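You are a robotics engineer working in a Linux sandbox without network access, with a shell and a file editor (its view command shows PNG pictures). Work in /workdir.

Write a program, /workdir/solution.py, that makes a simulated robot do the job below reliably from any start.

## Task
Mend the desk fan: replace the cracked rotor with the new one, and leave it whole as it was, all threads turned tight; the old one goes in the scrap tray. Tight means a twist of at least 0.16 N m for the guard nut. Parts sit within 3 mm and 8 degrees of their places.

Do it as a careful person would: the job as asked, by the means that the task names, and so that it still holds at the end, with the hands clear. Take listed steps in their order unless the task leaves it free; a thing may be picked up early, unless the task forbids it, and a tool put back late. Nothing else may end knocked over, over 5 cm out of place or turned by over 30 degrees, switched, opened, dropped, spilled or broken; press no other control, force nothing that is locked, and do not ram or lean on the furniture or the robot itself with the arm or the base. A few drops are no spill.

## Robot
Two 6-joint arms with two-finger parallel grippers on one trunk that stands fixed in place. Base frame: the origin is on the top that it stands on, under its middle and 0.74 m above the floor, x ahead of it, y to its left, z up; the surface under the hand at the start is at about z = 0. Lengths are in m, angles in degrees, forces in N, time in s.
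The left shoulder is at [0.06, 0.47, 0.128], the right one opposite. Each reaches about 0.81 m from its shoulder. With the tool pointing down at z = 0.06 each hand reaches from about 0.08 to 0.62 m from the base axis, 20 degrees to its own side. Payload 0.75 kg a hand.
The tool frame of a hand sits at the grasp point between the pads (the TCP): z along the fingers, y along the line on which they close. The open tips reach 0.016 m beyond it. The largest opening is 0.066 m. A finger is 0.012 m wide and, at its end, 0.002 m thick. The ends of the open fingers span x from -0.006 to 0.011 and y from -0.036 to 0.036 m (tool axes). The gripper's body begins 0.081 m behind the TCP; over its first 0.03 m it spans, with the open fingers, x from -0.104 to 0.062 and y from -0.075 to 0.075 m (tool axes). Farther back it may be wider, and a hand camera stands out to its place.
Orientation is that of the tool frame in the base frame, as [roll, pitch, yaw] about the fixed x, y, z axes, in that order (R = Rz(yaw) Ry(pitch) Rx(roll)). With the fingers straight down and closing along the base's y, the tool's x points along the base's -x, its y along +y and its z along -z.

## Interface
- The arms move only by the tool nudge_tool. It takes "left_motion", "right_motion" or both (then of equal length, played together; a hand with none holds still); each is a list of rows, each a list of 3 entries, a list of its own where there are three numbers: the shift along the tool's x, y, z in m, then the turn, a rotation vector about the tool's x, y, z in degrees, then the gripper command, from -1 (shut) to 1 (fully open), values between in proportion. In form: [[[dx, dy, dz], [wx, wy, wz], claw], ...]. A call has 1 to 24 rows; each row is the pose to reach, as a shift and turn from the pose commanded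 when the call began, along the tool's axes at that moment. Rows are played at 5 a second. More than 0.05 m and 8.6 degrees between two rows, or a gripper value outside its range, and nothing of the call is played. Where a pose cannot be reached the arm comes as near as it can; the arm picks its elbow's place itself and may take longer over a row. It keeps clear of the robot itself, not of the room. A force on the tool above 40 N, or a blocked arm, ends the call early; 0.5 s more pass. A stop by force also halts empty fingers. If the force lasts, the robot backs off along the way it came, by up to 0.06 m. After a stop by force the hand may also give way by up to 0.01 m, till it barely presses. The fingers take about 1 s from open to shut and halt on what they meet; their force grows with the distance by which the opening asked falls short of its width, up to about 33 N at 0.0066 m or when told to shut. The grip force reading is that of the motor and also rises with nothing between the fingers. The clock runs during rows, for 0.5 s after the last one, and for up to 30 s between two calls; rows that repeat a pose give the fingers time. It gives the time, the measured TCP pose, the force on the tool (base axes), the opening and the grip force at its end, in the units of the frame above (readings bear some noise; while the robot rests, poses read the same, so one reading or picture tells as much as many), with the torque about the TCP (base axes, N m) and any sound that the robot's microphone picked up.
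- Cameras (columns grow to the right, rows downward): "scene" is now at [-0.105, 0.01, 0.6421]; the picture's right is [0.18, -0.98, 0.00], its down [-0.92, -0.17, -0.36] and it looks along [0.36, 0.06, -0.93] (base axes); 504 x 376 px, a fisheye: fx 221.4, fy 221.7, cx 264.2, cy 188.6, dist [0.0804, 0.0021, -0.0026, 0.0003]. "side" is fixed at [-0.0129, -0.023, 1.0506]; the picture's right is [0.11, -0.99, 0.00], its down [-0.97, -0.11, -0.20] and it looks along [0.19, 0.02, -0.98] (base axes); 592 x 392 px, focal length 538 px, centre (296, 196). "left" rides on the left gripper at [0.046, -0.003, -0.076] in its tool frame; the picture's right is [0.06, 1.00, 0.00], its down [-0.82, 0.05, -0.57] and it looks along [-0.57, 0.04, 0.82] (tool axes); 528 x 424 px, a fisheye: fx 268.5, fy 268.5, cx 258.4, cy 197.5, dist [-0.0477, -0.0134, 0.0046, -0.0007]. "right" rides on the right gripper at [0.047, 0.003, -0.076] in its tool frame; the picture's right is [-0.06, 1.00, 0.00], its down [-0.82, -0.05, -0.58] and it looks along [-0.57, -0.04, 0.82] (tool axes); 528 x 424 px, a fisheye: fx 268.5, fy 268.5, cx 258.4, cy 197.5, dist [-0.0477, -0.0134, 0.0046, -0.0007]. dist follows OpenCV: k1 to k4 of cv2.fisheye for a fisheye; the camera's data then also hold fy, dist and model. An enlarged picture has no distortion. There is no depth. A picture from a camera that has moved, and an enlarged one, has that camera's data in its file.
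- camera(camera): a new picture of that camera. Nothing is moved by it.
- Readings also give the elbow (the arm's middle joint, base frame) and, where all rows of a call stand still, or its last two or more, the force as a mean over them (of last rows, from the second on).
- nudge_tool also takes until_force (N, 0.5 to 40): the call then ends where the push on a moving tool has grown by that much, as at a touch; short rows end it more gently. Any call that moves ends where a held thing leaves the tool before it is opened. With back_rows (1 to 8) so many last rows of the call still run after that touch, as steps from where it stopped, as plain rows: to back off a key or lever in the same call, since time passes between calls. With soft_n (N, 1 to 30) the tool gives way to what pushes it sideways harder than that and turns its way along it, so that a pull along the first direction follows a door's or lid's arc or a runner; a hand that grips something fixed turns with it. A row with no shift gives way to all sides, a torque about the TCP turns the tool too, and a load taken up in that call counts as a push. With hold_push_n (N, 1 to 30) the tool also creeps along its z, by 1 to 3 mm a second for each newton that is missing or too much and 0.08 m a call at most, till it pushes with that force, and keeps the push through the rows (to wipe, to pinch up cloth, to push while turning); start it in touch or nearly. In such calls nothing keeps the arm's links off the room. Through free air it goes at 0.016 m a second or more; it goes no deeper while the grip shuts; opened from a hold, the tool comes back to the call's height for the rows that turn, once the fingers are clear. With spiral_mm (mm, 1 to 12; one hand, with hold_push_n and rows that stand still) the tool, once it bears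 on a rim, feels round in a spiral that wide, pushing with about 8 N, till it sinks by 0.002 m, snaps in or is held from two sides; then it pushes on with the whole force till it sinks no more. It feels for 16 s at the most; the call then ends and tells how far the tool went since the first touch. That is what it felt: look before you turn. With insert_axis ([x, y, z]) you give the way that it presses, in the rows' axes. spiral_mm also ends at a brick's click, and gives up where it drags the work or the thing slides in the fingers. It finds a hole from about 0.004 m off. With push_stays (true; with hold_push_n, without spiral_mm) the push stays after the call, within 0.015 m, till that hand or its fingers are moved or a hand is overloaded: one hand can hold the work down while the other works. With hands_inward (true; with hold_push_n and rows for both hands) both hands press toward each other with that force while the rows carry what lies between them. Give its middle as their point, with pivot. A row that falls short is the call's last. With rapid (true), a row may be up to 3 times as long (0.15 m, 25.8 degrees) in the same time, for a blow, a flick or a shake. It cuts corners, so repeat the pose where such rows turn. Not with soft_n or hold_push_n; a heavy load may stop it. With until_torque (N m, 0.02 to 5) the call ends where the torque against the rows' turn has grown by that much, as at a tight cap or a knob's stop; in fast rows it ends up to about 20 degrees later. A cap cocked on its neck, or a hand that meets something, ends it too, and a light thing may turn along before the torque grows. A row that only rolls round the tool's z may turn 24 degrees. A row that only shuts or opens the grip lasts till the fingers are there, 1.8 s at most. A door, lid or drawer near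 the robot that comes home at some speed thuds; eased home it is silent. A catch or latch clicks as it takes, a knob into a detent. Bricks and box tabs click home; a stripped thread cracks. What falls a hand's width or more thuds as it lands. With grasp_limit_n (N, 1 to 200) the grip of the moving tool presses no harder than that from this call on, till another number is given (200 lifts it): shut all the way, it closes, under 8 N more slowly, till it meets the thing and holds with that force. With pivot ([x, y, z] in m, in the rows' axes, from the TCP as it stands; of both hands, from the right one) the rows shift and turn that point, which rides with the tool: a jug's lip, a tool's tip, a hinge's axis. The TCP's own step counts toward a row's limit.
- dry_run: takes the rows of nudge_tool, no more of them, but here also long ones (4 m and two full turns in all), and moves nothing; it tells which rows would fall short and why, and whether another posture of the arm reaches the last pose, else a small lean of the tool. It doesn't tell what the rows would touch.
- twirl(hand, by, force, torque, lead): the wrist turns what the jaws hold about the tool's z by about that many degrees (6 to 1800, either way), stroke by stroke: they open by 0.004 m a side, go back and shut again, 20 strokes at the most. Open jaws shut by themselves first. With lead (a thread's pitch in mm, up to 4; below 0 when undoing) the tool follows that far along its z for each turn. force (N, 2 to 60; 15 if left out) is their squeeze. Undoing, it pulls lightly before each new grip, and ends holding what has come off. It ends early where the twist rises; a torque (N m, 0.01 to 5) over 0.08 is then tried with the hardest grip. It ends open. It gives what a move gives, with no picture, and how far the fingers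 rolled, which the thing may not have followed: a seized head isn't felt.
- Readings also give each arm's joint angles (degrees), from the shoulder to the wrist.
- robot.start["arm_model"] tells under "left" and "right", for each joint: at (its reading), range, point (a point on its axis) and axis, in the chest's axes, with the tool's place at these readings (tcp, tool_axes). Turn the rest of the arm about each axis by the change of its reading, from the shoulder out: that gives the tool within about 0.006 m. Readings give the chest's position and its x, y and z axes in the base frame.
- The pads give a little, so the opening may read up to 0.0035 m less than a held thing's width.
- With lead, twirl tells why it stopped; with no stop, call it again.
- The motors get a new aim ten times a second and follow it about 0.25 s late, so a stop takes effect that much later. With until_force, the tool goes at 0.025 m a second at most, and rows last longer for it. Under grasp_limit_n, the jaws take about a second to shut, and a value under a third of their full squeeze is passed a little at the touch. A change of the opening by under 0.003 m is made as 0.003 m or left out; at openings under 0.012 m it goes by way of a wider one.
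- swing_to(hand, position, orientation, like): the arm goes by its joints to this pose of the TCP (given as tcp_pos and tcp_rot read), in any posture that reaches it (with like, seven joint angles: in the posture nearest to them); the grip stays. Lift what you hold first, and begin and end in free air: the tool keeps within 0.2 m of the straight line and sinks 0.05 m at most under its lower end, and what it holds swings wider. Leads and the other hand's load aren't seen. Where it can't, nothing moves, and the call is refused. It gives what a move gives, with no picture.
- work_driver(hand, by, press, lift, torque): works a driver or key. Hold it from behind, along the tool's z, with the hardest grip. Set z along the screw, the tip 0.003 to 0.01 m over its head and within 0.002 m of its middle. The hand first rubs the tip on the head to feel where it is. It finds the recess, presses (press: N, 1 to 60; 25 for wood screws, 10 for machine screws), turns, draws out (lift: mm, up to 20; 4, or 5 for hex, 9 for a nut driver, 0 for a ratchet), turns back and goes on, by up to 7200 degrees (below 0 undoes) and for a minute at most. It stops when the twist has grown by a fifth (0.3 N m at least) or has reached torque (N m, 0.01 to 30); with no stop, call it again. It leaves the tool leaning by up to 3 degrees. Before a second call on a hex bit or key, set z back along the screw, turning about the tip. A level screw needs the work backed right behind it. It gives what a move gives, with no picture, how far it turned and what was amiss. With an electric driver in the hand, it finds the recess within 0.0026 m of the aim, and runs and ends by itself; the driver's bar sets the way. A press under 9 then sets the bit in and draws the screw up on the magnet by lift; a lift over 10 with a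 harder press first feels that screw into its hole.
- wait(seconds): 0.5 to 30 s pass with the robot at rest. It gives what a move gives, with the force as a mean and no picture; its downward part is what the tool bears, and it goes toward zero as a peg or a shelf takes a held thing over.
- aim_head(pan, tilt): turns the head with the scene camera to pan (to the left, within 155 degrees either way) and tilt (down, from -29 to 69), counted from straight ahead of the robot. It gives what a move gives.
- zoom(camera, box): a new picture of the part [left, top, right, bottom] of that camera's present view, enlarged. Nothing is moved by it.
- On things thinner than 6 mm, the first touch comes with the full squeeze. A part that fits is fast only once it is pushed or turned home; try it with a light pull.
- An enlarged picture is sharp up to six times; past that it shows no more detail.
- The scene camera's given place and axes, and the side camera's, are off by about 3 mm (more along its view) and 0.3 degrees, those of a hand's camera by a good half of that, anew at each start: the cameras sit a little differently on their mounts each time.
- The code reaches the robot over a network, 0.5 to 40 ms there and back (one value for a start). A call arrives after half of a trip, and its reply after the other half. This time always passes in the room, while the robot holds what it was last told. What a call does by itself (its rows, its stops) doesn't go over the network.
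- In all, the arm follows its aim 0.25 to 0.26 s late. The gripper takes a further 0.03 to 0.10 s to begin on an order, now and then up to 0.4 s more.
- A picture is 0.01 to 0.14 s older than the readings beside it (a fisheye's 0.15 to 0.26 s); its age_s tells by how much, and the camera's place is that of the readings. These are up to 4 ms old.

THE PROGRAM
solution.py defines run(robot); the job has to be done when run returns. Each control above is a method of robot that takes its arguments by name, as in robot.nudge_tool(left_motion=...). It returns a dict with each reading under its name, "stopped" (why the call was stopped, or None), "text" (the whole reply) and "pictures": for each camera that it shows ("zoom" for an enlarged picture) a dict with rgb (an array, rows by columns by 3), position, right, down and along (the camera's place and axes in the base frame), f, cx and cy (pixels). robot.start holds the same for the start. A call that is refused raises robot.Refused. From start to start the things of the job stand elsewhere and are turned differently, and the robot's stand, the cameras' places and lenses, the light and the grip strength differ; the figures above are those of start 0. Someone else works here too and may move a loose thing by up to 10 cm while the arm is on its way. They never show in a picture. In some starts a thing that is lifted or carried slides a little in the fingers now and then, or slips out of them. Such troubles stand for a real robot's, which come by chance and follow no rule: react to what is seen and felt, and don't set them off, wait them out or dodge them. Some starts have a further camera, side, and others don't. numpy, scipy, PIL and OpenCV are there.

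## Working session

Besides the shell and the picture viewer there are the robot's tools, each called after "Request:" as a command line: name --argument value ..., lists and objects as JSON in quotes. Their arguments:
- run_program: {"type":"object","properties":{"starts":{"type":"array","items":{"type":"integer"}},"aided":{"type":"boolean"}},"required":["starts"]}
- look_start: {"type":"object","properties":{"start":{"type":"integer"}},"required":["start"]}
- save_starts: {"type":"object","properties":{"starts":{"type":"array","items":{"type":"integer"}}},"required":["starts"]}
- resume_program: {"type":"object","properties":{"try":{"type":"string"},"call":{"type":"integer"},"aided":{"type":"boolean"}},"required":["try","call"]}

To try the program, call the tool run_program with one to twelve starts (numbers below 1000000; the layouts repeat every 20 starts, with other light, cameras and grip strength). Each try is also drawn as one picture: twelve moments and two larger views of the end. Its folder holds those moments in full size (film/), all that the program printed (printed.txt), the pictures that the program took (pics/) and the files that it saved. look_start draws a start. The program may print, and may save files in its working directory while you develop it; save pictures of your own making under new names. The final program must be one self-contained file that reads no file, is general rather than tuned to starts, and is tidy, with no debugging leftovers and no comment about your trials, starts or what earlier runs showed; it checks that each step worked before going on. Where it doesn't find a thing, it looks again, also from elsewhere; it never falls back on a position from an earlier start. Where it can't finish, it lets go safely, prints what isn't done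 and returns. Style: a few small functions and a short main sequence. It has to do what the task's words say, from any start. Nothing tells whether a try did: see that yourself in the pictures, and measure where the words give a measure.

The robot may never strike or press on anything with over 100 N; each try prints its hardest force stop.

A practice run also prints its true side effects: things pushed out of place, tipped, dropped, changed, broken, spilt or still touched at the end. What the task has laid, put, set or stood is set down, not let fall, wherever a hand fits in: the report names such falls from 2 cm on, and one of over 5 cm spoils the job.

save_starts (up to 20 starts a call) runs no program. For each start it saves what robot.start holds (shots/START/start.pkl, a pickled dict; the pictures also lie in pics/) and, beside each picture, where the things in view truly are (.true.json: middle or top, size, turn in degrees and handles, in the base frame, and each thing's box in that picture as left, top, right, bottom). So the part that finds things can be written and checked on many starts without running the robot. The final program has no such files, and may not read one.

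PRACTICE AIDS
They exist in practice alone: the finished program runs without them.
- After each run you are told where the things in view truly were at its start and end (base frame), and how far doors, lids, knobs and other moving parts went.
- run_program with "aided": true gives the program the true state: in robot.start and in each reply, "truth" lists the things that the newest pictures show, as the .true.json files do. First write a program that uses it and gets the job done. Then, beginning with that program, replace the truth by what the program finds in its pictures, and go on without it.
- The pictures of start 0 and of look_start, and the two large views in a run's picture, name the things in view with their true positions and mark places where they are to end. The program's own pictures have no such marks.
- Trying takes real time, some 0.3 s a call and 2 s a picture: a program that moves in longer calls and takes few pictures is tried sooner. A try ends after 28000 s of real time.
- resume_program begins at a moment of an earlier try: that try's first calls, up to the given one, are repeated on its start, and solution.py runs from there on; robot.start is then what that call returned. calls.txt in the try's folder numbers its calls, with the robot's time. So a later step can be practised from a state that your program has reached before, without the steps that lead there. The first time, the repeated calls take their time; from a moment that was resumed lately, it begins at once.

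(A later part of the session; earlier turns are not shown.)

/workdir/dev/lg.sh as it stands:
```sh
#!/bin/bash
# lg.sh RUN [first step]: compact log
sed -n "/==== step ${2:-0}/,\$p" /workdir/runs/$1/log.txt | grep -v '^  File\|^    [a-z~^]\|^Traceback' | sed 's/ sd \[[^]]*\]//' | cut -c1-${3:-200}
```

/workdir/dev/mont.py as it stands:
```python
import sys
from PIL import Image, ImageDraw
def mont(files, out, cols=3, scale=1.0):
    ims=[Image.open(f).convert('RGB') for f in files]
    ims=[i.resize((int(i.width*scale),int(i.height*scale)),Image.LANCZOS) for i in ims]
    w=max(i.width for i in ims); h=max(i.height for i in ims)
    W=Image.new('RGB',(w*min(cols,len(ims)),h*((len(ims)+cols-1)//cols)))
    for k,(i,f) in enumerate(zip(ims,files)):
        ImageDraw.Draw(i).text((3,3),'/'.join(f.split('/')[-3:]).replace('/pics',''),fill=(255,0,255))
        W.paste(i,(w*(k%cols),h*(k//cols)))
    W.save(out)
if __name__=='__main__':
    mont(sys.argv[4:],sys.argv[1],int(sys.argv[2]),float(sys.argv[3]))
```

Request:
run_program --starts '[1,0,5,19]' --aided true

```text
start 1: the program ran to its end; ended at 631 s after 421 calls; force stops 0; side effects: df nut is still touched; picture: runs/038_start1/film.png
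truly, at the start (base frame, m): desk fan middle [0.292, 0.001, 0.053], turned -127.0 degrees; fan guard middle [0.292, 0.001, 0.104], turned -127.0 degrees; new rotor middle [0.252, -0.238, 0.014], turned -105.0 degrees; guard nut middle [0.346, 0.073, 0.106], turned -127.0 degrees; guard nut middle [0.237, -0.07, 0.106], turned -127.0 degrees; cracked rotor middle [0.289, 0.001, 0.078], turned -127.0 degrees; scrap tray top [0.26, 0.326, 0.004], turned -105.0 degrees; scrap tray middle [0.26, 0.326, 0.015], turned -105.0 degrees; leaflet middle [0.596, 0.017, 0.133], turned -92.0 degrees
truly, at the end (base frame, m): desk fan middle [0.284, 0.009, 0.053], turned -119.0 degrees; fan guard middle [0.284, 0.009, 0.104], turned -119.0 degrees; new rotor middle [0.282, 0.007, 0.078], turned -93.0 degrees; guard nut middle [0.47, 0.384, 0.008], turned -83.0 degrees; guard nut middle [0.24, -0.07, 0.121], turned 61.0 degrees; cracked rotor middle [0.258, 0.325, 0.018], turned -125.0 degrees; scrap tray top [0.26, 0.325, 0.004], turned -105.0 degrees; scrap tray middle [0.26, 0.325, 0.015], turned -105.0 degrees; leaflet middle [0.596, 0.017, 0.133], turned -92.0 degrees
CRASH 418 <run_path>.Trouble: the nut has missed its thread

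start 0: the program ran to its end; ended at 388 s after 241 calls; force stops 1, the hardest at 56 N; side effects: df worn is still touched; picture: runs/038_start0/film.png
truly, at the start (base frame, m): desk fan middle [0.182, -0.021, 0.053], turned -96.0 degrees; fan guard middle [0.182, -0.021, 0.104], turned -96.0 degrees; new rotor middle [0.123, -0.294, 0.014], turned -73.0 degrees; guard nut middle [0.192, 0.068, 0.106], turned -96.0 degrees; guard nut middle [0.172, -0.111, 0.106], turned -96.0 degrees; cracked rotor middle [0.181, -0.023, 0.078], turned -96.0 degrees; scrap tray top [0.172, 0.269, 0.004], turned -82.0 degrees; leaflet middle [0.475, 0.102, 0.133], turned -76.0 degrees; scrap tray middle [0.172, 0.269, 0.015], turned -82.0 degrees
truly, at the end (base frame, m): desk fan middle [0.188, 0.247, 0.07], turned -139.0 degrees; fan guard middle [-0.028, -0.179, 0.009], turned 14.0 degrees; new rotor middle [0.123, -0.294, 0.014], turned -73.0 degrees; guard nut middle [-0.009, 0.189, 0.008], turned -147.0 degrees; guard nut middle [0.249, -0.232, 0.008], turned -112.0 degrees; cracked rotor middle [0.185, 0.252, 0.094], turned -139.0 degrees; scrap tray top [0.173, 0.268, 0.004], turned -82.0 degrees; scrap tray middle [0.173, 0.268, 0.015], turned -82.0 degrees; leaflet middle [0.51, 0.109, 0.133], turned -82.0 degrees
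CRASH 238 <run_path>.Trouble: stopped in row 6 (left hand): the force on the tool passed its limit at 56 N (the readings are from after the stop); the commanded pose is now the measured one

start 5: the program ran to its end; ended at 908 s after 561 calls; force stops 0; side effects: none; picture: runs/038_start5/film.png
truly, at the start (base frame, m): desk fan middle [0.368, -0.021, 0.053], turned -95.0 degrees; fan guard middle [0.368, -0.021, 0.104], turned -95.0 degrees; new rotor middle [0.352, -0.235, 0.014], turned -92.0 degrees; guard nut middle [0.376, 0.069, 0.106], turned -95.0 degrees; guard nut middle [0.361, -0.111, 0.106], turned -95.0 degrees; cracked rotor middle [0.366, -0.022, 0.078], turned -95.0 degrees; scrap tray top [0.219, 0.24, 0.004], turned -83.0 degrees; scrap tray middle [0.219, 0.24, 0.015], turned -83.0 degrees; leaflet middle [0.606, -0.013, 0.133], turned -94.0 degrees
truly, at the end (base frame, m): desk fan middle [0.359, -0.014, 0.053], turned -105.0 degrees; fan guard middle [0.359, -0.014, 0.104], turned -105.0 degrees; new rotor middle [0.358, -0.016, 0.078], turned -85.0 degrees; guard nut middle [0.383, 0.072, 0.108], turned -87.0 degrees; guard nut middle [0.335, -0.101, 0.107], turned 46.0 degrees; cracked rotor middle [0.22, 0.234, 0.018], turned -94.0 degrees; scrap tray top [0.219, 0.239, 0.004], turned -83.0 degrees; scrap tray middle [0.219, 0.239, 0.015], turned -83.0 degrees

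start 19: the program ran to its end; ended at 101 s after 57 calls; force stops 0; side effects: df nut is still touched; picture: runs/038_start19/film.png
truly, at the start (base frame, m): desk fan middle [0.203, -0.065, 0.053], turned -51.0 degrees; fan guard middle [0.203, -0.065, 0.104], turned -51.0 degrees; new rotor middle [0.396, -0.297, 0.014], turned 161.0 degrees; guard nut middle [0.147, 0.005, 0.106], turned -51.0 degrees; guard nut middle [0.259, -0.135, 0.106], turned -51.0 degrees; cracked rotor middle [0.203, -0.068, 0.078], turned -51.0 degrees; scrap tray top [0.279, 0.252, 0.004], turned -107.0 degrees; leaflet middle [0.6, -0.002, 0.133], turned -90.0 degrees; scrap tray middle [0.279, 0.252, 0.015], turned -107.0 degrees
truly, at the end (base frame, m): desk fan middle [0.203, -0.07, 0.053], turned -51.0 degrees; fan guard middle [0.203, -0.07, 0.104], turned -51.0 degrees; new rotor middle [0.396, -0.297, 0.014], turned 161.0 degrees; guard nut middle [0.146, 0.0, 0.106], turned -51.0 degrees; guard nut middle [0.257, -0.138, 0.117], turned 116.0 degrees; cracked rotor middle [0.203, -0.073, 0.078], turned -51.0 degrees; scrap tray top [0.279, 0.252, 0.004], turned -107.0 degrees; scrap tray middle [0.279, 0.252, 0.015], turned -107.0 degrees; leaflet middle [0.6, -0.002, 0.133], turned -90.0 degrees
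CRASH 54 <run_path>.Trouble: the nut is still on its thread
```

```bash
cd /workdir; dev/lg.sh 038_start0 3 200 | head -50; echo; dev/lg.sh 038_start19 0 200
```

```text
 186  306 ==== step 3 scrapping the cracked rotor
 189  308   fit fan S q 1.00 n 204 d [1.1 -0.4 1.2 -0.1 -0.2 0.0] at [184.7 -19.5 100.2] y-94 t0.2 TRUE [185.0 -21.0 53.0] y-94.0 t0
 192  311   fit scrap tray S q 0.93 n 80 d [1.3 1.7 -6.2 0.7 1.4 9.0] at [178.3 278.7 -6.2] y-81 t1.5 TRUE [172.0 269.0 15.0] y-82.0 t0
 196  322   fit fan r q 0.77 n 181 d [5.6 -2.8 6.0 1.2 -0.9 -2.2] at [190.3 -22.4 105.0] y-96 t1.6 TRUE [185.0 -21.0 53.0] y-94.0 t0
 196  322   tilt right [3.1 -1.0 0.0]
 197  325   settle 1 [-0.5 0.3 1.4 0.2 -0.1 -0.1] bias [-1.2 0.8 1.6 0.2 -0.0 -0.1]
 198  325   fit fan r q 0.75 n 169 d [1.9 -0.9 -0.4 0.2 -0.1 -0.2] at [191.4 -24.3 102.8] y-96 t0.3 TRUE [185.0 -21.0 53.0] y-94.0 t0
 200  328   settle 1 [0.3 -0.6 -1.7 -0.3 0.0 -0.0] bias [-1.0 0.4 0.5 0.0 -0.0 -0.1]
 202  330     true [('k fan', [0.184, -0.018, 0.053], -90.0, 0), ('rotor', [0.183, -0.02, 0.078], -90.0, 0)]
 206  337   fit fan l q 0.88 n 152 d [0.0 -0.2 10.5 -1.9 -3.7 -0.5] at [184.8 -19.7 109.5] y-94 t4.1 TRUE [184.0 -18.0 53.0] y-90.0 t0
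 206  337   tilt left [-3.2 -3.3 0.0]
 208  342   settle 2 [0.1 -0.4 1.1 -0.1 0.1 -0.0] bias [-0.2 -1.4 4.4 -0.5 -0.1 -0.1]
 209  342   fit fan l q 0.85 n 147 d [1.7 0.3 -0.3 0.4 -0.5 0.6] at [183.0 -17.6 109.3] y-93 t0.6 TRUE [184.0 -18.0 53.0] y-90.0 t0
 210  342   fit cracked rotor l q 0.78 n 98 d [-0.1 -0.5 0.0 0.2 -0.0 -10.2] at [183.2 -17.8 75.3] y-104 t0.7 TRUE [183.0 -20.0 78.0] y-90.0 t0
 211  344   settle 1 [0.1 0.8 -1.1 0.1 -0.1 0.2] bias [-0.1 -0.9 3.7 -0.5 -0.2 0.0]
 213  346   pull 8 [0.1 0.1 0.2 0.1 -0.0 0.1] [-0.5  4.9 -5.3] | [2.7 -0.6 -0.4 0.0 0.1 -0.5] [ 1.5 -1.2 25.5]
 214  347   pull 11 [-0.2 -0.1 0.5 0.2 -0.2 -0.0] [ -2.9  11.5 -11.5] | [2.4 -0.7 -0.5 -0.2 0.3 -0.5] [-0.9 -8.6 27. ]
 215  348   pull 14 [-0.3 -0.5 1.0 0.1 -0.4 -0.1] [ 1.5  3.2 -9.3] | [2.0 -0.8 -0.4 -0.3 0.5 -0.8] [-1.6 -6.4 29.7]
 216  349   pull 17 [-0.5 -0.7 1.3 -0.0 -0.4 -0.3] [ -4.6  11.9 -19.1] | [1.7 -0.8 -0.5 -0.3 0.7 -0.9] [-1.3 -6.8 29.7]
 217  350   pull 20 [-1.4 -1.5 2.2 -0.1 -0.4 -0.4] [ -4.5  13.3 -21. ] | [0.9 -1.0 -1.3 -0.6 0.8 -0.8] [-2.4 -9.5 28.9]
 218  351   pull 23 [-2.0 -3.0 4.1 -0.4 -0.6 -0.6] [ -1.8  10.4 -21.5] | [-0.3 -1.4 -1.8 -0.7 0.8 -0.6] [-3.  -9.1 29.1]
 219  352   pull 26 [-2.1 -6.1 8.0 -1.2 -0.5 -0.4] [ -1.9   7.2 -22.2] | [-1.0 -1.9 -3.2 -0.8 0.6 -0.4] [-3.5 -9.1 29.7]
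 220  353   popped [-5.8 -0.3 9.4 1.7 1.0 0.3] [ -4.2  -2.5 -18.1]
 236  380   fit scrap tray S q 0.91 n 80 d [1.3 1.6 -6.1 0.8 1.4 9.1] at [178.3 278.6 -6.1] y-81 t1.6 TRUE [172.0 269.0 15.0] y-82.0 t0
 238  388   !! nudge_tool ['stopped in row 6 (left hand): the force on the tool passed its limit at 56 N (the readings are from after the stop); the commanded pose is now the measured one']
 238  388 Traceback (most recent call last):
    _run(TAPE)
                                   @ pose(rotation=turn(twist)))
                                   ^^^^^^^^^^^^^^^^^^^^^^^^^^^^^
                 for heading, reach, z, *twist in np.linspace(a, b, count + 1)] + [T])
                 ^^^^^^^^^^^^^^^^^^^^^^^^^^^^^^^^^^^^^^^^^^^^^^^^^^^^^^^^^^^^^^^^^^^^^
<run_path>.Trouble: stopped in row 6 (left hand): the force on the tool passed its limit at 56 N (the readings are from after the stop); the commanded pose is now the measured one


   4   11 ==== step 0 taking the right nut off
   7   12   fit fan S q 0.77 n 311 d [-3.5 -1.5 -3.4 0.1 0.4 38.8] at [203.5 -66.5 95.6] y-51 t0.4 TRUE [203.0 -65.0 53.0] y-51.0 t0
   9   15   spot [351.0 -476.0 0.0] margin 0.011
   9   15   spot [6.0 -188.0 0.0] margin 0.007
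  12   21   fit fan r q 0.90 n 128 d [-10.1 0.7 9.4 1.3 5.2 -2.5] at [193.4 -65.8 108.4] y-54 t5.3 TRUE [203.0 -65.0 53.0] y-51.0 t0
  12   21   tilt right [5.1 1.4 0.0]
  14   26   settle 2 [0.3 1.0 -0.1 0.2 -0.1 0.1] bias [0.8 0.4 2.5 0.2 -0.2 0.0]
  15   26   fit fan r q 0.84 n 134 d [1.5 1.5 1.8 0.3 0.2 -0.5] at [201.5 -66.1 102.9] y-54 t0.4 TRUE [203.0 -65.0 53.0] y-51.0 t0
  16   28   settle 1 [-0.5 0.2 0.0 0.0 0.1 -0.1] bias [0.5 0.5 2.5 0.3 -0.1 0.0]
  17   28   fit fan r q 0.76 n 101 d [1.0 0.4 -0.3 0.0 0.3 -0.4] at [202.6 -65.7 102.6] y-55 t0.6 TRUE [203.0 -65.0 53.0] y-51.0 t0
  17   28   settle 0 [0.3 -0.1 -0.6 0.1 0.4 -0.4] bias [0.5 0.5 2.5 0.3 -0.1 0.0]
  20   35   stroke -285 j7 -141.5 twist -0.06 [254.4 -140.5 123.1] 0.025 [-1.4 -3.5  3.2]
  24   44   stroke -285 j7 -141.7 twist -0.06 [254.9 -140.5 123.0] 0.0242 [-4.2 -6.7  0.2]
  28   52   stroke -285 j7 -141.9 twist -0.01 [255.5 -140.6 123.2] 0.025 [0.2 2.3 3.6]
  32   61   stroke -285 j7 -142.0 twist 0.02 [255.0 -140.9 123.9] 0.0242 [1.2 1.  2.2]
  36   69   stroke -285 j7 -141.9 twist -0.02 [255.5 -141.2 124.4] 0.025 [3.6 2.2 4.8]
  40   78   stroke -285 j7 -141.7 twist -0.04 [255.9 -141.6 124.8] 0.0242 [1.3 1.2 2.6]
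  44   87   stroke -285 j7 -141.8 twist -0.01 [257.5 -142.2 125.3] 0.025 [ 0.6 -2.  -2.5]
  48   96   stroke -336 j7 -167.4 twist 0.03 [256.7 -142.3 125.9] 0.0242 [2.2 0.  1.4]
  49   96   fit nut r q 1.00 n 23 d [1.7 -3.0 1.0 -0.0 0.0 0.0] at [256.0 -142.8 108.6] y-54 t0.3 TRUE [260.0 -140.0 113.0] y115.0 t3
  49   96   fit fan r q 0.60 n 53 d [-4.5 -8.3 0.0 -0.0 -0.3 1.4] at [198.0 -74.0 102.6] y-53 t0.4 TRUE [203.0 -70.0 53.0] y-51.0 t0
  52   99   fit nut r q 1.00 n 23 d [0.0 0.0 0.0 -0.0 0.0 0.0] at [254.2 -141.4 114.8] y-54 t1.3 TRUE [258.0 -139.0 119.0] y116.0 t2
  52   99   fit fan r q 0.61 n 44 d [4.5 3.1 -1.8 -0.6 -0.6 0.0] at [202.6 -70.9 103.8] y-53 t0.4 TRUE [203.0 -70.0 53.0] y-51.0 t0
  52   99   gap [23.8 27.4] rise [6.2] [ 2.7  2.6 -6.7]
  53   99     true [('k fan', [0.203, -0.07, 0.053], -51.0, 0), ('d nut', [0.258, -0.139, 0.119], 116.0, 2)]
  54  100 Traceback (most recent call last):
    _run(TAPE)
<run_path>.Trouble: the nut is still on its thread
```

```bash
cd /workdir; dev/lg.sh 038_start1 4 220 | grep -v sink
```

```text
 271  436 ==== step 4 fitting the new rotor
 274  438   fit fan S q 1.00 n 203 d [0.7 -0.2 -2.3 0.0 -0.2 0.2] at [286.0 8.2 96.7] y-119 t0.2 TRUE [283.0 8.0 53.0] y-119.0 t0
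 277  442   fit new rotor S q 0.97 n 120 d [2.0 0.6 -2.9 0.3 0.1 -25.6] at [257.0 -238.4 -2.9] y-116 t0.3 TRUE [252.0 -238.0 14.0] y-105.0 t0
 280  448   fit fan r q 0.99 n 162 d [-8.0 0.2 -2.3 -0.3 2.1 3.6] at [278.0 8.4 96.7] y-116 t2.1 TRUE [283.0 8.0 53.0] y-119.0 t0
 280  448   tilt right [0.4 -0.1 0.0]
 281  451   settle 1 [1.0 0.4 -0.1 -0.0 -0.0 0.2] bias [0.8 1.4 3.0 0.3 -0.1 -0.1]
 282  451   fit fan r q 0.99 n 151 d [0.6 0.5 0.7 0.2 0.0 -0.1] at [280.9 9.3 97.1] y-116 t0.2 TRUE [283.0 8.0 53.0] y-119.0 t0
 285  455   fit new rotor r q 1.00 n 115 d [-4.4 3.7 -1.2 0.5 -0.2 3.1] at [252.6 -234.7 -1.2] y7 t0.5 TRUE [252.0 -238.0 14.0] y-105.0 t0
 285  455   tilt right [0.6 -0.5 0.0]
 286  458   settle 1 [0.5 -1.1 -1.7 -0.1 0.1 0.1] bias [1.1 0.6 1.8 0.2 -0.1 -0.0]
 287  458   fit new rotor r q 0.98 n 107 d [0.9 -0.2 0.1 -0.5 0.2 -0.2] at [253.2 -235.7 -1.2] y7 t0.6 TRUE [252.0 -238.0 14.0] y-105.0 t0
 288  461   settle 1 [0.1 -0.0 -1.6 -0.2 0.0 0.1] bias [1.2 0.6 0.7 0.1 -0.0 0.0]
 292  465   fit new rotor r q 1.00 n 88 d [0.3 0.2 0.8 -0.1 0.1 0.0] at [258.5 -229.7 22.1] y7 t3.6 TRUE [257.0 -233.0 35.0] y-105.0 t4
 292  465   tilt right [0.4 -0.1 0.0]
 295  473   settle 2 [-0.6 0.2 0.2 -0.0 0.0 -0.1] bias [0.5 1.3 5.3 0.6 -0.3 0.0]
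 296  473   fit new rotor r q 0.97 n 88 d [-0.1 0.1 -4.2 -0.4 0.0 1.9] at [281.6 9.0 98.3] y22 t0.4 TRUE [282.0 6.0 113.0] y-91.0 t0
 296  473   fit fan r q 0.99 n 72 d [-0.2 -0.2 -1.4 -0.1 0.1 0.0] at [280.7 9.1 95.7] y-116 t0.1 TRUE [283.0 8.0 53.0] y-119.0 t0
 297  475   settle 1 [-0.4 -0.4 0.1 -0.0 0.0 0.0] bias [0.2 1.1 5.4 0.6 -0.3 0.1]
 298  475   fit new rotor r q 1.00 n 87 d [-0.1 -0.0 0.1 0.1 -0.0 0.1] at [281.5 9.3 87.6] y20 t0.2 TRUE [282.0 6.0 102.0] y-93.0 t0
 298  475   fit fan r q 0.99 n 116 d [0.6 0.2 1.6 0.1 0.0 0.0] at [281.2 9.3 97.4] y-116 t0.2 TRUE [283.0 8.0 53.0] y-119.0 t0
 298  475   settle 0 [-0.4 0.0 -1.2 0.1 -0.0 -0.0] bias [0.2 1.1 5.4 0.6 -0.3 0.1]
 299  475   fit new rotor r q 1.00 n 87 d [0.0 0.0 -0.0 -0.0 0.0 -0.0] at [281.5 9.3 87.4] y20 t0.2 TRUE [282.0 6.0 102.0] y-93.0 t0
 299  475   fit fan r q 0.99 n 130 d [0.0 -0.1 -0.0 0.1 0.1 0.1] at [281.3 9.2 97.3] y-116 t0.3 TRUE [283.0 8.0 53.0] y-119.0 t0
 299  475   misfit [0.3 -0.0 24.1 -0.2 0.0 -0.1] [-2.8 -6.1  0.2]
 300  475     true [('k fan', [0.283, 0.008, 0.053], -119.0, 0), ('rotor', [0.282, 0.006, 0.102], -93.0, 0)]
 308  482   fit new rotor r q 1.00 n 88 d [0.0 -0.1 -0.0 -0.3 0.3 -0.1] at [281.6 9.8 64.5] y20 t0.3 TRUE [282.0 7.0 79.0] y-93.0 t0
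 308  482   fit fan r q 0.98 n 117 d [0.0 -0.0 0.1 0.1 0.0 0.0] at [281.2 9.2 97.4] y-116 t0.3 TRUE [283.0 8.0 53.0] y-119.0 t0
 308  482   misfit [0.6 0.3 1.1 -0.1 0.2 -0.1] [ 1.1  2.9 10.6]
 309  484   press 3 [0.1 0.7 1.1 -0.1 -0.0 -0.2] [-1.6 -6.7 11.9]
 310  485   press 6 [0.1 0.7 0.9 -0.1 -0.0 -0.2] [ 5.3  7.6 21.2]
 311  486   press 9 [0.0 0.7 0.9 -0.1 -0.0 -0.3] [-2.5 -7.5 19.1]
 312  487   !! nudge_tool ['heard: snap']
 312  487   press 12 [-0.1 0.1 -0.1 -0.2 0.1 -0.3] [ -6.1 -14.2  17.2]
 313  487   fit new rotor r q 1.00 n 88 d [-0.0 0.1 0.1 0.1 0.1 0.0] at [281.3 9.4 63.2] y20 t0.4 TRUE [281.0 7.0 78.0] y-93.0 t0
 313  487   fit fan r q 0.98 n 116 d [-0.0 -0.2 -0.1 0.1 0.0 -0.0] at [281.2 9.0 97.2] y-116 t0.3 TRUE [283.0 8.0 53.0] y-119.0 t0
 313  487   misfit [0.2 0.1 0.0 -0.2 0.3 -0.3] [ -6.1 -14.2  17.2]
 321  496     true [('k fan', [0.283, 0.008, 0.053], -119.0, 0), ('rotor', [0.281, 0.007, 0.078], -93.0, 0)]
 321  496 ==== step 5 fitting the guard
 325  501   fit fan S q 1.00 n 203 d [-0.0 0.0 -2.3 0.0 -0.2 -0.0] at [286.0 8.3 96.7] y-119 t0.2 TRUE [283.0 8.0 53.0] y-119.0 t0
 328  505   fit guard S q 0.80 n 246 d [0.0 -0.0 1.6 -0.2 0.5 0.0] at [113.3 156.3 5.6] y5 t0.5 TRUE [112.0 156.0 9.0] y-175.0 t0
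 331  512   fit fan l q 0.99 n 181 d [-5.2 -1.8 0.3 -0.4 -0.2 2.1] at [280.7 6.5 99.3] y-117 t0.4 TRUE [283.0 8.0 53.0] y-119.0 t0
 331  512   tilt left [-2.7 -1.2 0.0]
 333  517   settle 2 [-0.1 0.9 1.8 -0.4 -0.1 0.1] bias [0.1 -1.7 3.7 -0.6 -0.2 -0.0]
 334  517   fit fan l q 0.97 n 170 d [-0.6 0.4 0.4 0.1 0.1 0.3] at [279.8 7.5 99.7] y-117 t0.2 TRUE [283.0 8.0 53.0] y-119.0 t0
 337  522   fit guard l q 0.89 n 184 d [-6.4 -2.3 0.1 0.3 -0.6 3.5] at [106.9 154.1 4.1] y-172 t0.6 TRUE [112.0 156.0 9.0] y-175.0 t0
 337  522   tilt left [-2.1 -1.0 0.0]
 339  527   settle 2 [0.4 0.8 -0.8 0.1 -0.1 0.1] bias [-0.4 -0.3 0.6 -0.1 -0.1 -0.1]
 340  527   fit guard l q 0.94 n 161 d [0.4 1.1 0.5 0.0 -0.2 0.3] at [106.6 154.8 4.6] y-172 t0.2 TRUE [112.0 156.0 9.0] y-175.0 t0
 341  530   settle 1 [-0.2 -0.5 -0.5 -0.1 0.1 -0.0] bias [-0.6 -0.6 0.3 -0.1 -0.0 -0.1]
 345  534   fit guard l q 0.94 n 126 d [0.7 0.0 -0.3 0.0 -0.0 0.1] at [106.5 146.5 28.5] y-171 t4.1 TRUE [111.0 148.0 32.0] y-175.0 t4
 345  534   tilt left [-2.7 -1.2 0.0]
 347  538   fit guard l q 0.94 n 126 d [0.0 0.0 -0.0 -0.0 0.0 -0.0] at [278.5 6.8 145.2] y-117 t0.8 TRUE [282.0 8.0 148.0] y-119.0 t0
 347  538   fit fan l q 0.65 n 163 d [-0.0 0.5 -1.5 0.1 0.1 -0.1] at [279.8 7.9 98.2] y-117 t0.3 TRUE [283.0 8.0 53.0] y-119.0 t0
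 349  542   settle 2 [0.2 -0.7 0.9 -0.2 -0.1 0.2] bias [0.8 -1.0 2.7 -0.4 -0.2 -0.1]
 350  542   fit guard l q 0.93 n 126 d [-0.0 -0.0 0.0 0.0 -0.0 -0.0] at [279.4 8.1 128.8] y-117 t0.4 TRUE [283.0 9.0 132.0] y-119.0 t0
 350  542   fit fan l q 0.65 n 153 d [0.5 0.0 -0.2 0.1 0.3 0.1] at [280.3 7.5 99.5] y-117 t0.5 TRUE [283.0 8.0 53.0] y-119.0 t0
 351  545   settle 1 [0.1 -0.0 0.1 -0.1 -0.1 -0.0] bias [0.9 -1.0 2.8 -0.4 -0.3 -0.1]
 352  545   fit guard l q 0.94 n 126 d [0.0 -0.0 -0.0 0.0 0.0 0.0] at [279.7 7.3 114.7] y-117 t0.3 TRUE [283.0 8.0 118.0] y-119.0 t0
 352  545   fit fan l q 0.57 n 145 d [0.1 -0.0 -0.0 0.2 -0.1 0.2] at [279.9 7.4 99.6] y-117 t0.3 TRUE [283.0 8.0 53.0] y-119.0 t0
 352  545   settle 0 [0.1 0.2 -0.0 -0.1 -0.1 -0.0] bias [0.9 -1.0 2.8 -0.4 -0.3 -0.1]
 353  545   fit guard l q 0.94 n 126 d [-0.0 0.0 0.0 0.0 -0.0 -0.0] at [279.7 7.4 114.7] y-117 t0.3 TRUE [283.0 8.0 118.0] y-119.0 t0
 353  545   fit fan l q 0.59 n 145 d [0.1 -0.0 -0.0 0.2 -0.1 0.1] at [279.9 7.4 99.6] y-117 t0.3 TRUE [283.0 8.0 53.0] y-119.0 t0
 354  545     true [('k fan', [0.283, 0.008, 0.053], -119.0, 0), ('guard', [0.283, 0.008, 0.118], -119.0, 0), ('rotor', [0.281, 0.007, 0.078], -93.0, 0)]
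 359  549   fit guard l q 0.93 n 126 d [0.1 0.0 0.1 0.1 0.0 0.0] at [280.1 7.2 100.3] y-117 t0.4 TRUE [283.0 8.0 104.0] y-119.0 t0
 359  549   rel [0.3 -0.3 0.6 0.2 0.0 0.2] [ 4.1 -8.7 12. ]
 367  557   fit guard l q 0.93 n 167 d [0.1 0.0 0.9 0.1 0.1 -0.1] at [279.9 7.5 100.6] y-117 t0.3 TRUE [283.0 8.0 104.0] y-119.0 t0
 367  557   rel [0.1 0.0 0.9 0.1 0.1 -0.1]
 368  557     true [('k fan', [0.283, 0.008, 0.053], -119.0, 0), ('guard', [0.283, 0.008, 0.104], -119.0, 0)]
 368  557 ==== step 6 doing up the right nut
 372  563   fit fan S q 0.89 n 246 d [-0.7 -0.2 -0.5 0.1 0.1 -0.1] at [285.2 8.1 98.5] y-120 t0.2 TRUE [283.0 8.0 53.0] y-119.0 t0
 375  566   fit nut S q 0.94 n 48 d [-0.5 -0.1 1.4 -0.0 0.0 -0.0] at [127.8 -144.9 1.4] y-0 t0.0 TRUE [128.0 -146.0 8.0] y-121.0 t0
 379  574   fit nut r q 0.85 n 48 d [-3.2 0.6 -2.0 0.0 -0.0 0.0] at [124.6 -144.3 -2.0] y-12 t0.0 TRUE [128.0 -146.0 8.0] y-121.0 t0
 381  578   settle 2 [0.4 0.6 -1.8 -0.2 0.1 0.2] bias [1.0 0.7 1.8 0.2 0.0 0.2]
 382  578   fit nut r q 1.00 n 48 d [0.6 -0.8 1.5 0.0 0.0 -0.0] at [125.2 -145.0 -0.5] y-12 t0.0 TRUE [128.0 -146.0 8.0] y-121.0 t0
 383  580   settle 1 [-0.3 0.8 -0.3 0.2 0.0 -0.3] bias [0.8 1.3 1.5 0.3 0.1 0.0]
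 387  585   fit nut r q 1.00 n 27 d [0.8 0.2 -0.3 0.0 0.0 0.0] at [128.4 -137.6 23.2] y-12 t3.8 TRUE [131.0 -139.0 32.0] y-120.0 t4
 389  590   fit nut r q 1.00 n 28 d [-0.1 -0.1 -2.9 0.0 0.0 -0.0] at [239.3 -71.9 156.1] y-120 t0.7 TRUE [243.0 -74.0 165.0] y132.0 t1
 389  590   fit fan r q 0.87 n 111 d [-11.1 4.7 -1.2 0.8 0.7 3.8] at [274.2 12.8 97.8] y-116 t1.1 TRUE [283.0 8.0 53.0] y-119.0 t0
 389  590   tilt right [1.3 -0.5 0.0]
 391  595   settle 2 [0.6 0.3 0.8 0.1 -0.2 0.2] bias [1.6 1.7 4.1 0.5 -0.3 0.3]
 392  595   fit nut r q 1.00 n 28 d [-0.1 0.0 0.1 0.0 0.0 -0.0] at [236.0 -69.6 132.5] y-117 t0.2 TRUE [239.0 -71.0 141.0] y136.0 t1
 392  595   fit fan r q 0.76 n 99 d [0.7 0.5 0.7 -0.2 -0.1 -0.2] at [275.9 12.1 97.8] y-116 t0.2 TRUE [283.0 8.0 53.0] y-119.0 t0
 393  597   settle 1 [-0.4 -0.6 -1.5 -0.2 0.0 -0.1] bias [1.3 1.2 3.1 0.4 -0.3 0.2]
 394  597   fit nut r q 1.00 n 28 d [-0.1 0.1 0.2 0.0 0.0 0.0] at [237.3 -67.8 120.3] y-116 t0.1 TRUE [241.0 -69.0 129.0] y136.0 t1
 394  597   fit fan r q 0.71 n 75 d [0.1 0.0 -0.1 -0.0 0.0 -0.0] at [276.0 12.1 97.7] y-116 t0.3 TRUE [283.0 8.0 53.0] y-119.0 t0
 398  607   settle 3 [0.4 -0.1 0.1 -0.0 -0.1 -0.0] bias [0.7 1.9 4.1 0.5 -0.3 0.1]
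 399  607   fit nut r q 1.00 n 29 d [-0.0 0.0 -0.0 0.0 -0.0 0.0] at [237.1 -68.4 118.9] y142 t0.3 TRUE [239.0 -71.0 127.0] y34.0 t1
 399  607   fit fan r q 0.94 n 87 d [0.9 0.9 0.2 -0.0 0.0 -0.2] at [276.9 13.0 97.9] y-116 t0.3 TRUE [283.0 8.0 53.0] y-119.0 t0
 400  609   settle 1 [-0.3 -0.2 -1.8 -0.2 0.3 -0.3] bias [0.5 1.7 2.8 0.4 -0.1 -0.0]
 401  609   fit nut r q 1.00 n 29 d [-0.0 0.0 -0.0 0.0 -0.0 0.0] at [238.6 -67.4 112.8] y142 t0.5 TRUE [240.0 -70.0 121.0] y34.0 t1
 401  609   fit fan r q 0.95 n 87 d [0.4 -0.1 -0.3 -0.0 -0.1 -0.1] at [277.3 12.8 97.6] y-116 t0.3 TRUE [283.0 8.0 53.0] y-119.0 t0
 403  614   settle 2 [0.1 0.2 0.7 0.0 -0.1 0.0] bias [0.3 2.5 5.4 0.6 -0.3 0.0]
 408  618   fit nut r q 1.00 n 28 d [-0.0 -0.0 0.4 0.0 -0.0 0.0] at [239.3 -65.5 104.8] y141 t0.7 TRUE [241.0 -68.0 113.0] y34.0 t0
 408  618   fit fan r q 0.95 n 84 d [0.1 0.0 0.3 -0.1 -0.1 0.0] at [277.4 12.8 97.9] y-116 t0.5 TRUE [283.0 8.0 53.0] y-119.0 t0
 408  618   misfit [0.2 -2.9 0.4 -0.8 -0.1 -0.1] [-0.3 -1.9 12.1]
 409  618     true [('k fan', [0.283, 0.008, 0.053], -119.0, 0), ('d nut', [0.241, -0.068, 0.113], 34.0, 0)]
 412  626   fit nut r q 1.00 n 27 d [0.1 -0.0 0.1 0.0 0.0 0.0] at [239.3 -66.9 105.0] y169 t0.8 TRUE [242.0 -70.0 113.0] y61.0 t1
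 412  626   fit fan r q 0.94 n 84 d [2.1 -0.9 0.7 -0.0 -0.1 -2.1] at [279.4 11.9 98.2] y-118 t0.4 TRUE [283.0 8.0 53.0] y-119.0 t0
 417  631   fit nut r q 1.00 n 27 d [0.0 -0.2 -0.2 -0.0 0.0 -0.0] at [237.4 -67.4 113.4] y169 t1.7 TRUE [240.0 -70.0 121.0] y61.0 t1
 417  631   fit fan r q 0.91 n 87 d [-1.8 1.6 -2.1 0.7 0.3 0.0] at [277.6 13.5 99.1] y-118 t0.4 TRUE [284.0 9.0 53.0] y-119.0 t0
 417  631   gap [30.5 38.9] rise [8.6] [ 3.5  7.1 -3.5]
 418  631     true [('k fan', [0.284, 0.009, 0.053], -119.0, 0), ('d nut', [0.24, -0.07, 0.121], 61.0, 1)]
 418  631 Traceback (most recent call last):
    _run(TAPE)
<run_path>.Trouble: the nut has missed its thread
```

```bash
cd /workdir; for r in 037_start0 037_start5 038_start1 038_start5; do echo $r; grep -h 'pull\|pop' runs/$r/log.txt | tail -4 | cut -c1-170; done; dev/lg.sh 038_start5 6 200 | grep -v 'settle\|fit' | head -90
```

```text
037_start0
 223  366   pull 23 [-2.0 -3.5 4.3 -0.8 -0.5 -1.0] [ -3.    8.1 -22.3] | [-0.1 0.7 2.1 0.4 -0.4 0.4] [-3.  -6.3 32.4]
 224  367   !! nudge_tool ['heard: pop']
 224  367   pull 26 [2.4 -12.4 32.3 -4.8 -0.8 0.4] [  1.3  -2.6 -10.2] | [-0.3 0.6 1.2 0.4 -0.6 0.7] [-2.7 -4.9 32.4]
 225  368   popped [-1.3 1.9 27.0 0.4 0.2 0.1] [-4.9 13.8 -3.2]
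037_start5
 219  371   pull 11 [-0.1 -0.4 0.1 0.0 -0.2 -0.2] [ -4.3   6.1 -10.7] | [1.7 2.7 5.5 0.9 -0.4 0.2] [-3.  -2.9 34.3]
 220  372   !! nudge_tool ['heard: pop']
 220  372   pull 14 [0.9 -3.0 6.0 -0.5 -0.1 0.0] [-0.4  1.1 -6.7] | [1.6 2.9 5.0 0.6 0.1 -0.4] [-5.2 -3.9 35. ]
 221  373   popped [-0.6 1.4 17.1 1.0 0.5 -0.2] [-9.4 13.1 -5.9]
038_start1
 229  376   pull 17 [-1.6 -0.6 1.2 0.1 -0.2 -0.5] [ -9.4  13.9 -20.7] | [-0.6 -1.5 -4.1 -0.4 0.8 -1.1] [-2.3 -5.4 27.1]
 230  377   !! nudge_tool ['heard: pop']
 230  377   pull 20 [-0.3 -3.4 8.1 -0.8 0.5 0.6] [ -6.2  11.5 -13.1] | [0.2 -1.7 -4.5 -0.5 1.0 -1.4] [-2.7 -7.9 26.3]
 231  378   popped [-0.7 1.0 15.4 1.3 0.8 0.2] [-4.2  4.7 -6.7]
038_start5
 219  368   pull 14 [-0.3 -0.5 0.3 0.3 -0.2 -0.3] [ -6.8   9.1 -14.4] | [0.5 -1.3 -2.1 -0.4 0.7 -0.5] [ 3.1 -2.5 34.4]
 220  369   !! nudge_tool ['heard: pop']
 220  369   pull 17 [1.7 -3.6 7.6 -0.4 -0.3 -0.0] [ -6.7  10.6 -11.9] | [1.2 -1.1 -2.9 -0.6 1.1 -1.3] [-5.2 -7.6 28.5]
 221  371   popped [-1.1 0.9 16.0 1.4 0.8 0.0] [-4.4  8.1 -4.8]
 366  571 ==== step 6 doing up the right nut
 388  606   tilt right [0.5 -0.2 0.0]
 401  627     sink [3.0] [ 1.3 -0.3  5.9]
 402  628     sink [0.5] [ 7.9  7.7 17.3]
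 405  629     true [('k fan', [0.373, -0.02, 0.053], -93.0, 0), ('d nut', [0.368, -0.11, 0.112], 70.0, 0)]
 414  643   gap [28.5 27.8] rise [6.4] [ 8.2  9.5 -9.9]
 415  643     true [('k fan', [0.372, -0.021, 0.055], -95.0, 2), ('d nut', [0.365, -0.109, 0.118], 101.0, 2)]
 421  658   stroke 280 j7 139.6 twist 0.02 [367.3 -113.2 124.0] 0.0249 [-3.1 -4.7 -1.2]
 425  670   stroke 280 j7 139.7 twist 0.01 [367.6 -114.3 122.3] 0.0244 [ 1.1 -0.1  5.2]
 429  682   stroke 280 j7 139.6 twist 0.02 [367.4 -114.2 121.5] 0.0242 [ 2.  -0.6  2.3]
 433  697   stroke 280 j7 139.5 twist 0.06 [366.6 -113.2 119.4] 0.0249 [-3.3 -4.2  0.5]
 437  709   stroke 280 j7 139.7 twist 0.04 [366.8 -112.9 119.1] 0.0246 [3.8 3.5 4. ]
 441  725   stroke 280 j7 140.1 twist 0.04 [366.6 -113.0 117.8] 0.0242 [ 9.9  9.8 10.7]
 445  735   !! nudge_tool ['stopped in row 16 (right hand): the torque grew by the amount asked; the commanded pose is now the measured one']
 445  735   stroke 280 j7 36.5 twist -0.24 [364.9 -112.7 117.0] 0.0242 [4.5 3.6 3. ]
 446  736   tighten 36.5 twist 0.23 0.0242
 447  737   tighten 38.7 twist 0.28 0.0242
 447  737   undone -4.099999999999909
 453  743 ==== step 7 doing up the left nut
 473  773   tilt left [-0.0 -0.4 0.0]
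 488  796     sink [2.4] [ 1.7 -1.6  5.8]
 489  797     sink [2.8] [ 4.5 -4.1 10. ]
 490  798     sink [0.0] [  8.2 -10.1  18. ]
 493  799     true [('k fan', [0.373, -0.023, 0.053], -95.0, 0), ('d nut', [0.38, 0.067, 0.112], 72.0, 0)]
 503  814   gap [25.5 23.3] rise [6.2] [ 11.1 -16.4  -8.8]
 504  814     true [('k fan', [0.374, -0.02, 0.055], -93.0, 3), ('d nut', [0.38, 0.068, 0.118], 99.0, 3)]
 510  830   stroke 280 j7 139.5 twist 0.10 [382.6 72.8 120.0] 0.0244 [ 2.6 -2.4  6.9]
 514  841   stroke 280 j7 140.0 twist 0.06 [381.9 73.0 117.8] 0.0249 [-9.6 11.3  0.7]
 518  852   stroke 280 j7 139.7 twist 0.04 [382.4 73.0 116.3] 0.0242 [ 7.9 -8.9 10.3]
 522  864   stroke 280 j7 139.3 twist 0.02 [382.7 72.8 115.2] 0.0242 [-2.4  3.9 -0.3]
 526  873   !! nudge_tool ['stopped in row 10 (left hand): the torque grew by the amount asked; the commanded pose is now the measured one']
 526  873   stroke 280 j7 -39.6 twist -0.12 [382.5 73.1 114.4] 0.0249 [0.  0.4 0.2]
 527  873   tighten -39.2 twist 0.14 0.0249
 528  874   tighten -37.2 twist 0.18 0.0249
 529  875   tighten -35.3 twist 0.16 0.0249
 530  876   tighten -33.2 twist 0.17 0.0249
 531  876   tighten -31.2 twist 0.10 0.0249
 532  877   tighten -29.2 twist 0.19 0.0249
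 533  878   tighten -27.4 twist 0.15 0.0249
 534  879   tighten -25.4 twist 0.11 0.0249
 535  879   tighten -23.2 twist 0.11 0.0249
 536  880   tighten -21.3 twist 0.18 0.0249
 537  881   tighten -19.3 twist 0.17 0.0249
 538  882   tighten -17.4 twist 0.14 0.0249
 539  882   tighten -15.4 twist 0.18 0.0249
 540  883   tighten -13.5 twist 0.19 0.0249
 541  884   tighten -11.3 twist 0.19 0.0249
 545  889   !! nudge_tool ['stopped in row 3 (left hand): the torque grew by the amount asked; the commanded pose is now the measured one']
 545  889   stroke 280 j7 -127.3 twist -0.15 [384.1 71.5 113.2] 0.0246 [-1.6  0.8  0. ]
 546  890   tighten -127.0 twist 0.05 0.0246
 547  891   tighten -125.2 twist 0.07 0.0246
 548  892   tighten -123.3 twist 0.08 0.0246
 549  892   tighten -121.2 twist 0.08 0.0246
 550  893   tighten -119.5 twist 0.13 0.0246
 551  894   tighten -117.8 twist 0.23 0.0246
 552  894   tighten -116.2 twist 0.40 0.0249
 552  894   undone 618.1000000000003
```

```bash
cd /workdir; ls runs/038_start0/film runs/038_start0/pics | tail -22 | tr '\n' ' '; python3 dev/mont.py /tmp/m.png 2 0.55 runs/038_start0/fits/0198* runs/038_start0/fits/0209* runs/038_start19/fits/0049_fan* runs/038_start19/fits/0052_fan*
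```

```text
229_right.json 229_right.png 231_right.json 231_right.png 236_right.json 236_right.png 240_left.json 240_left.png 243_left.json 243_left.png 244_left.json 244_left.png 271_scene.json 271_scene.png 272_zoom.json 272_zoom.png 275_scene.json 275_scene.png 276_left.json 276_left.png 277_right.json 277_right.png 
```

View /tmp/m.png

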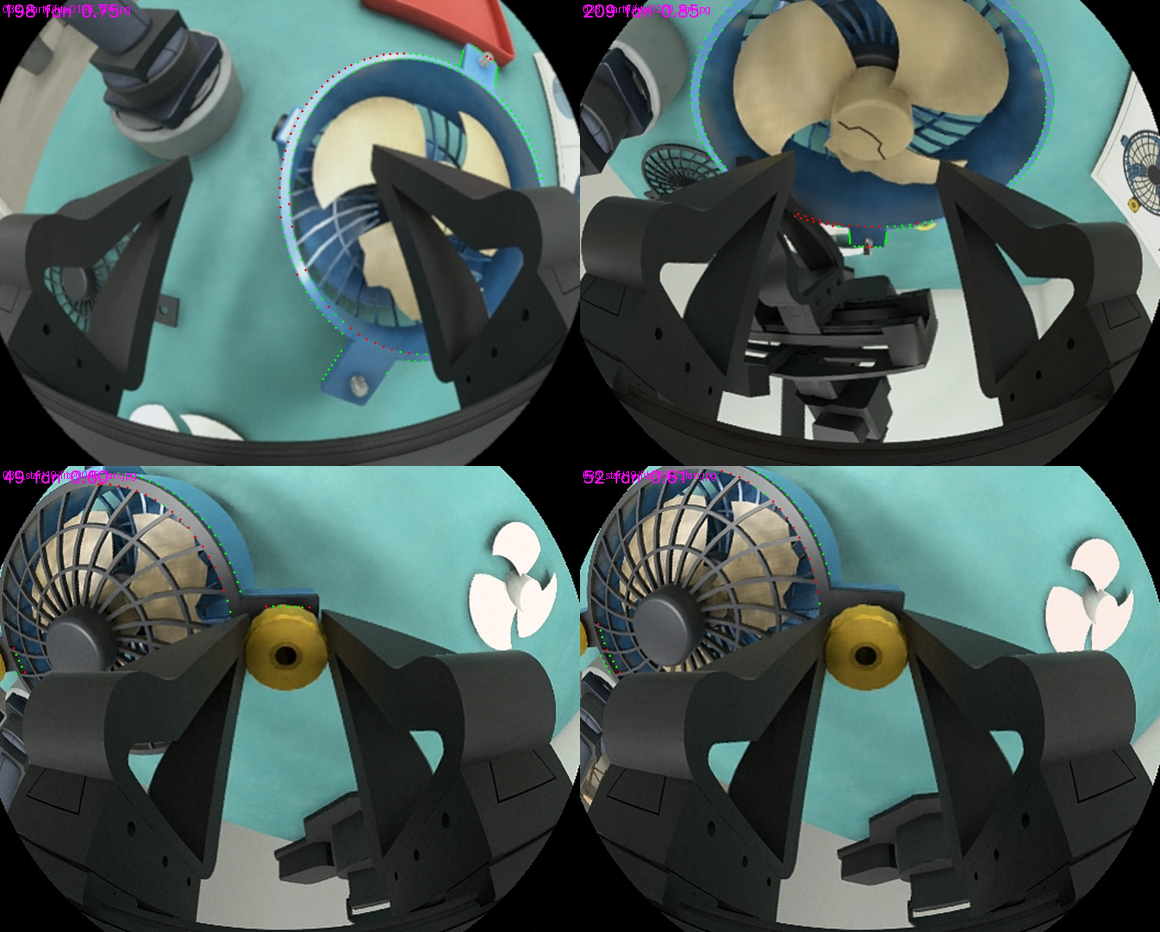

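```bash
cd /workdir; ls runs/038_start0/film runs/038_start5/film | tr '\n' ' '; python3 - <<'E'
from PIL import Image
import glob
for f in sorted(glob.glob('/workdir/runs/038_start0/film/*'))[-3:]: print(f, Image.open(f).size)
print(Image.open('/workdir/runs/038_start0/film.png').size)
E
```

```text
runs/038_start0/film: 00_0s.png 01_15s.png 02_53s.png 03_79s.png 04_104s.png 05_134s.png 06_163s.png 07_233s.png 08_257s.png 09_306s.png 10_380s.png 11_388s.png  runs/038_start5/film: 00_0s.png 01_41s.png 02_93s.png 03_157s.png 04_251s.png 05_326s.png 06_428s.png 07_458s.png 08_532s.png 09_646s.png 10_751s.png 11_908s.png /workdir/runs/038_start0/film/09_306s.png (640, 400)
/workdir/runs/038_start0/film/10_380s.png (640, 400)
/workdir/runs/038_start0/film/11_388s.png (640, 400)
(1280, 1000)
```

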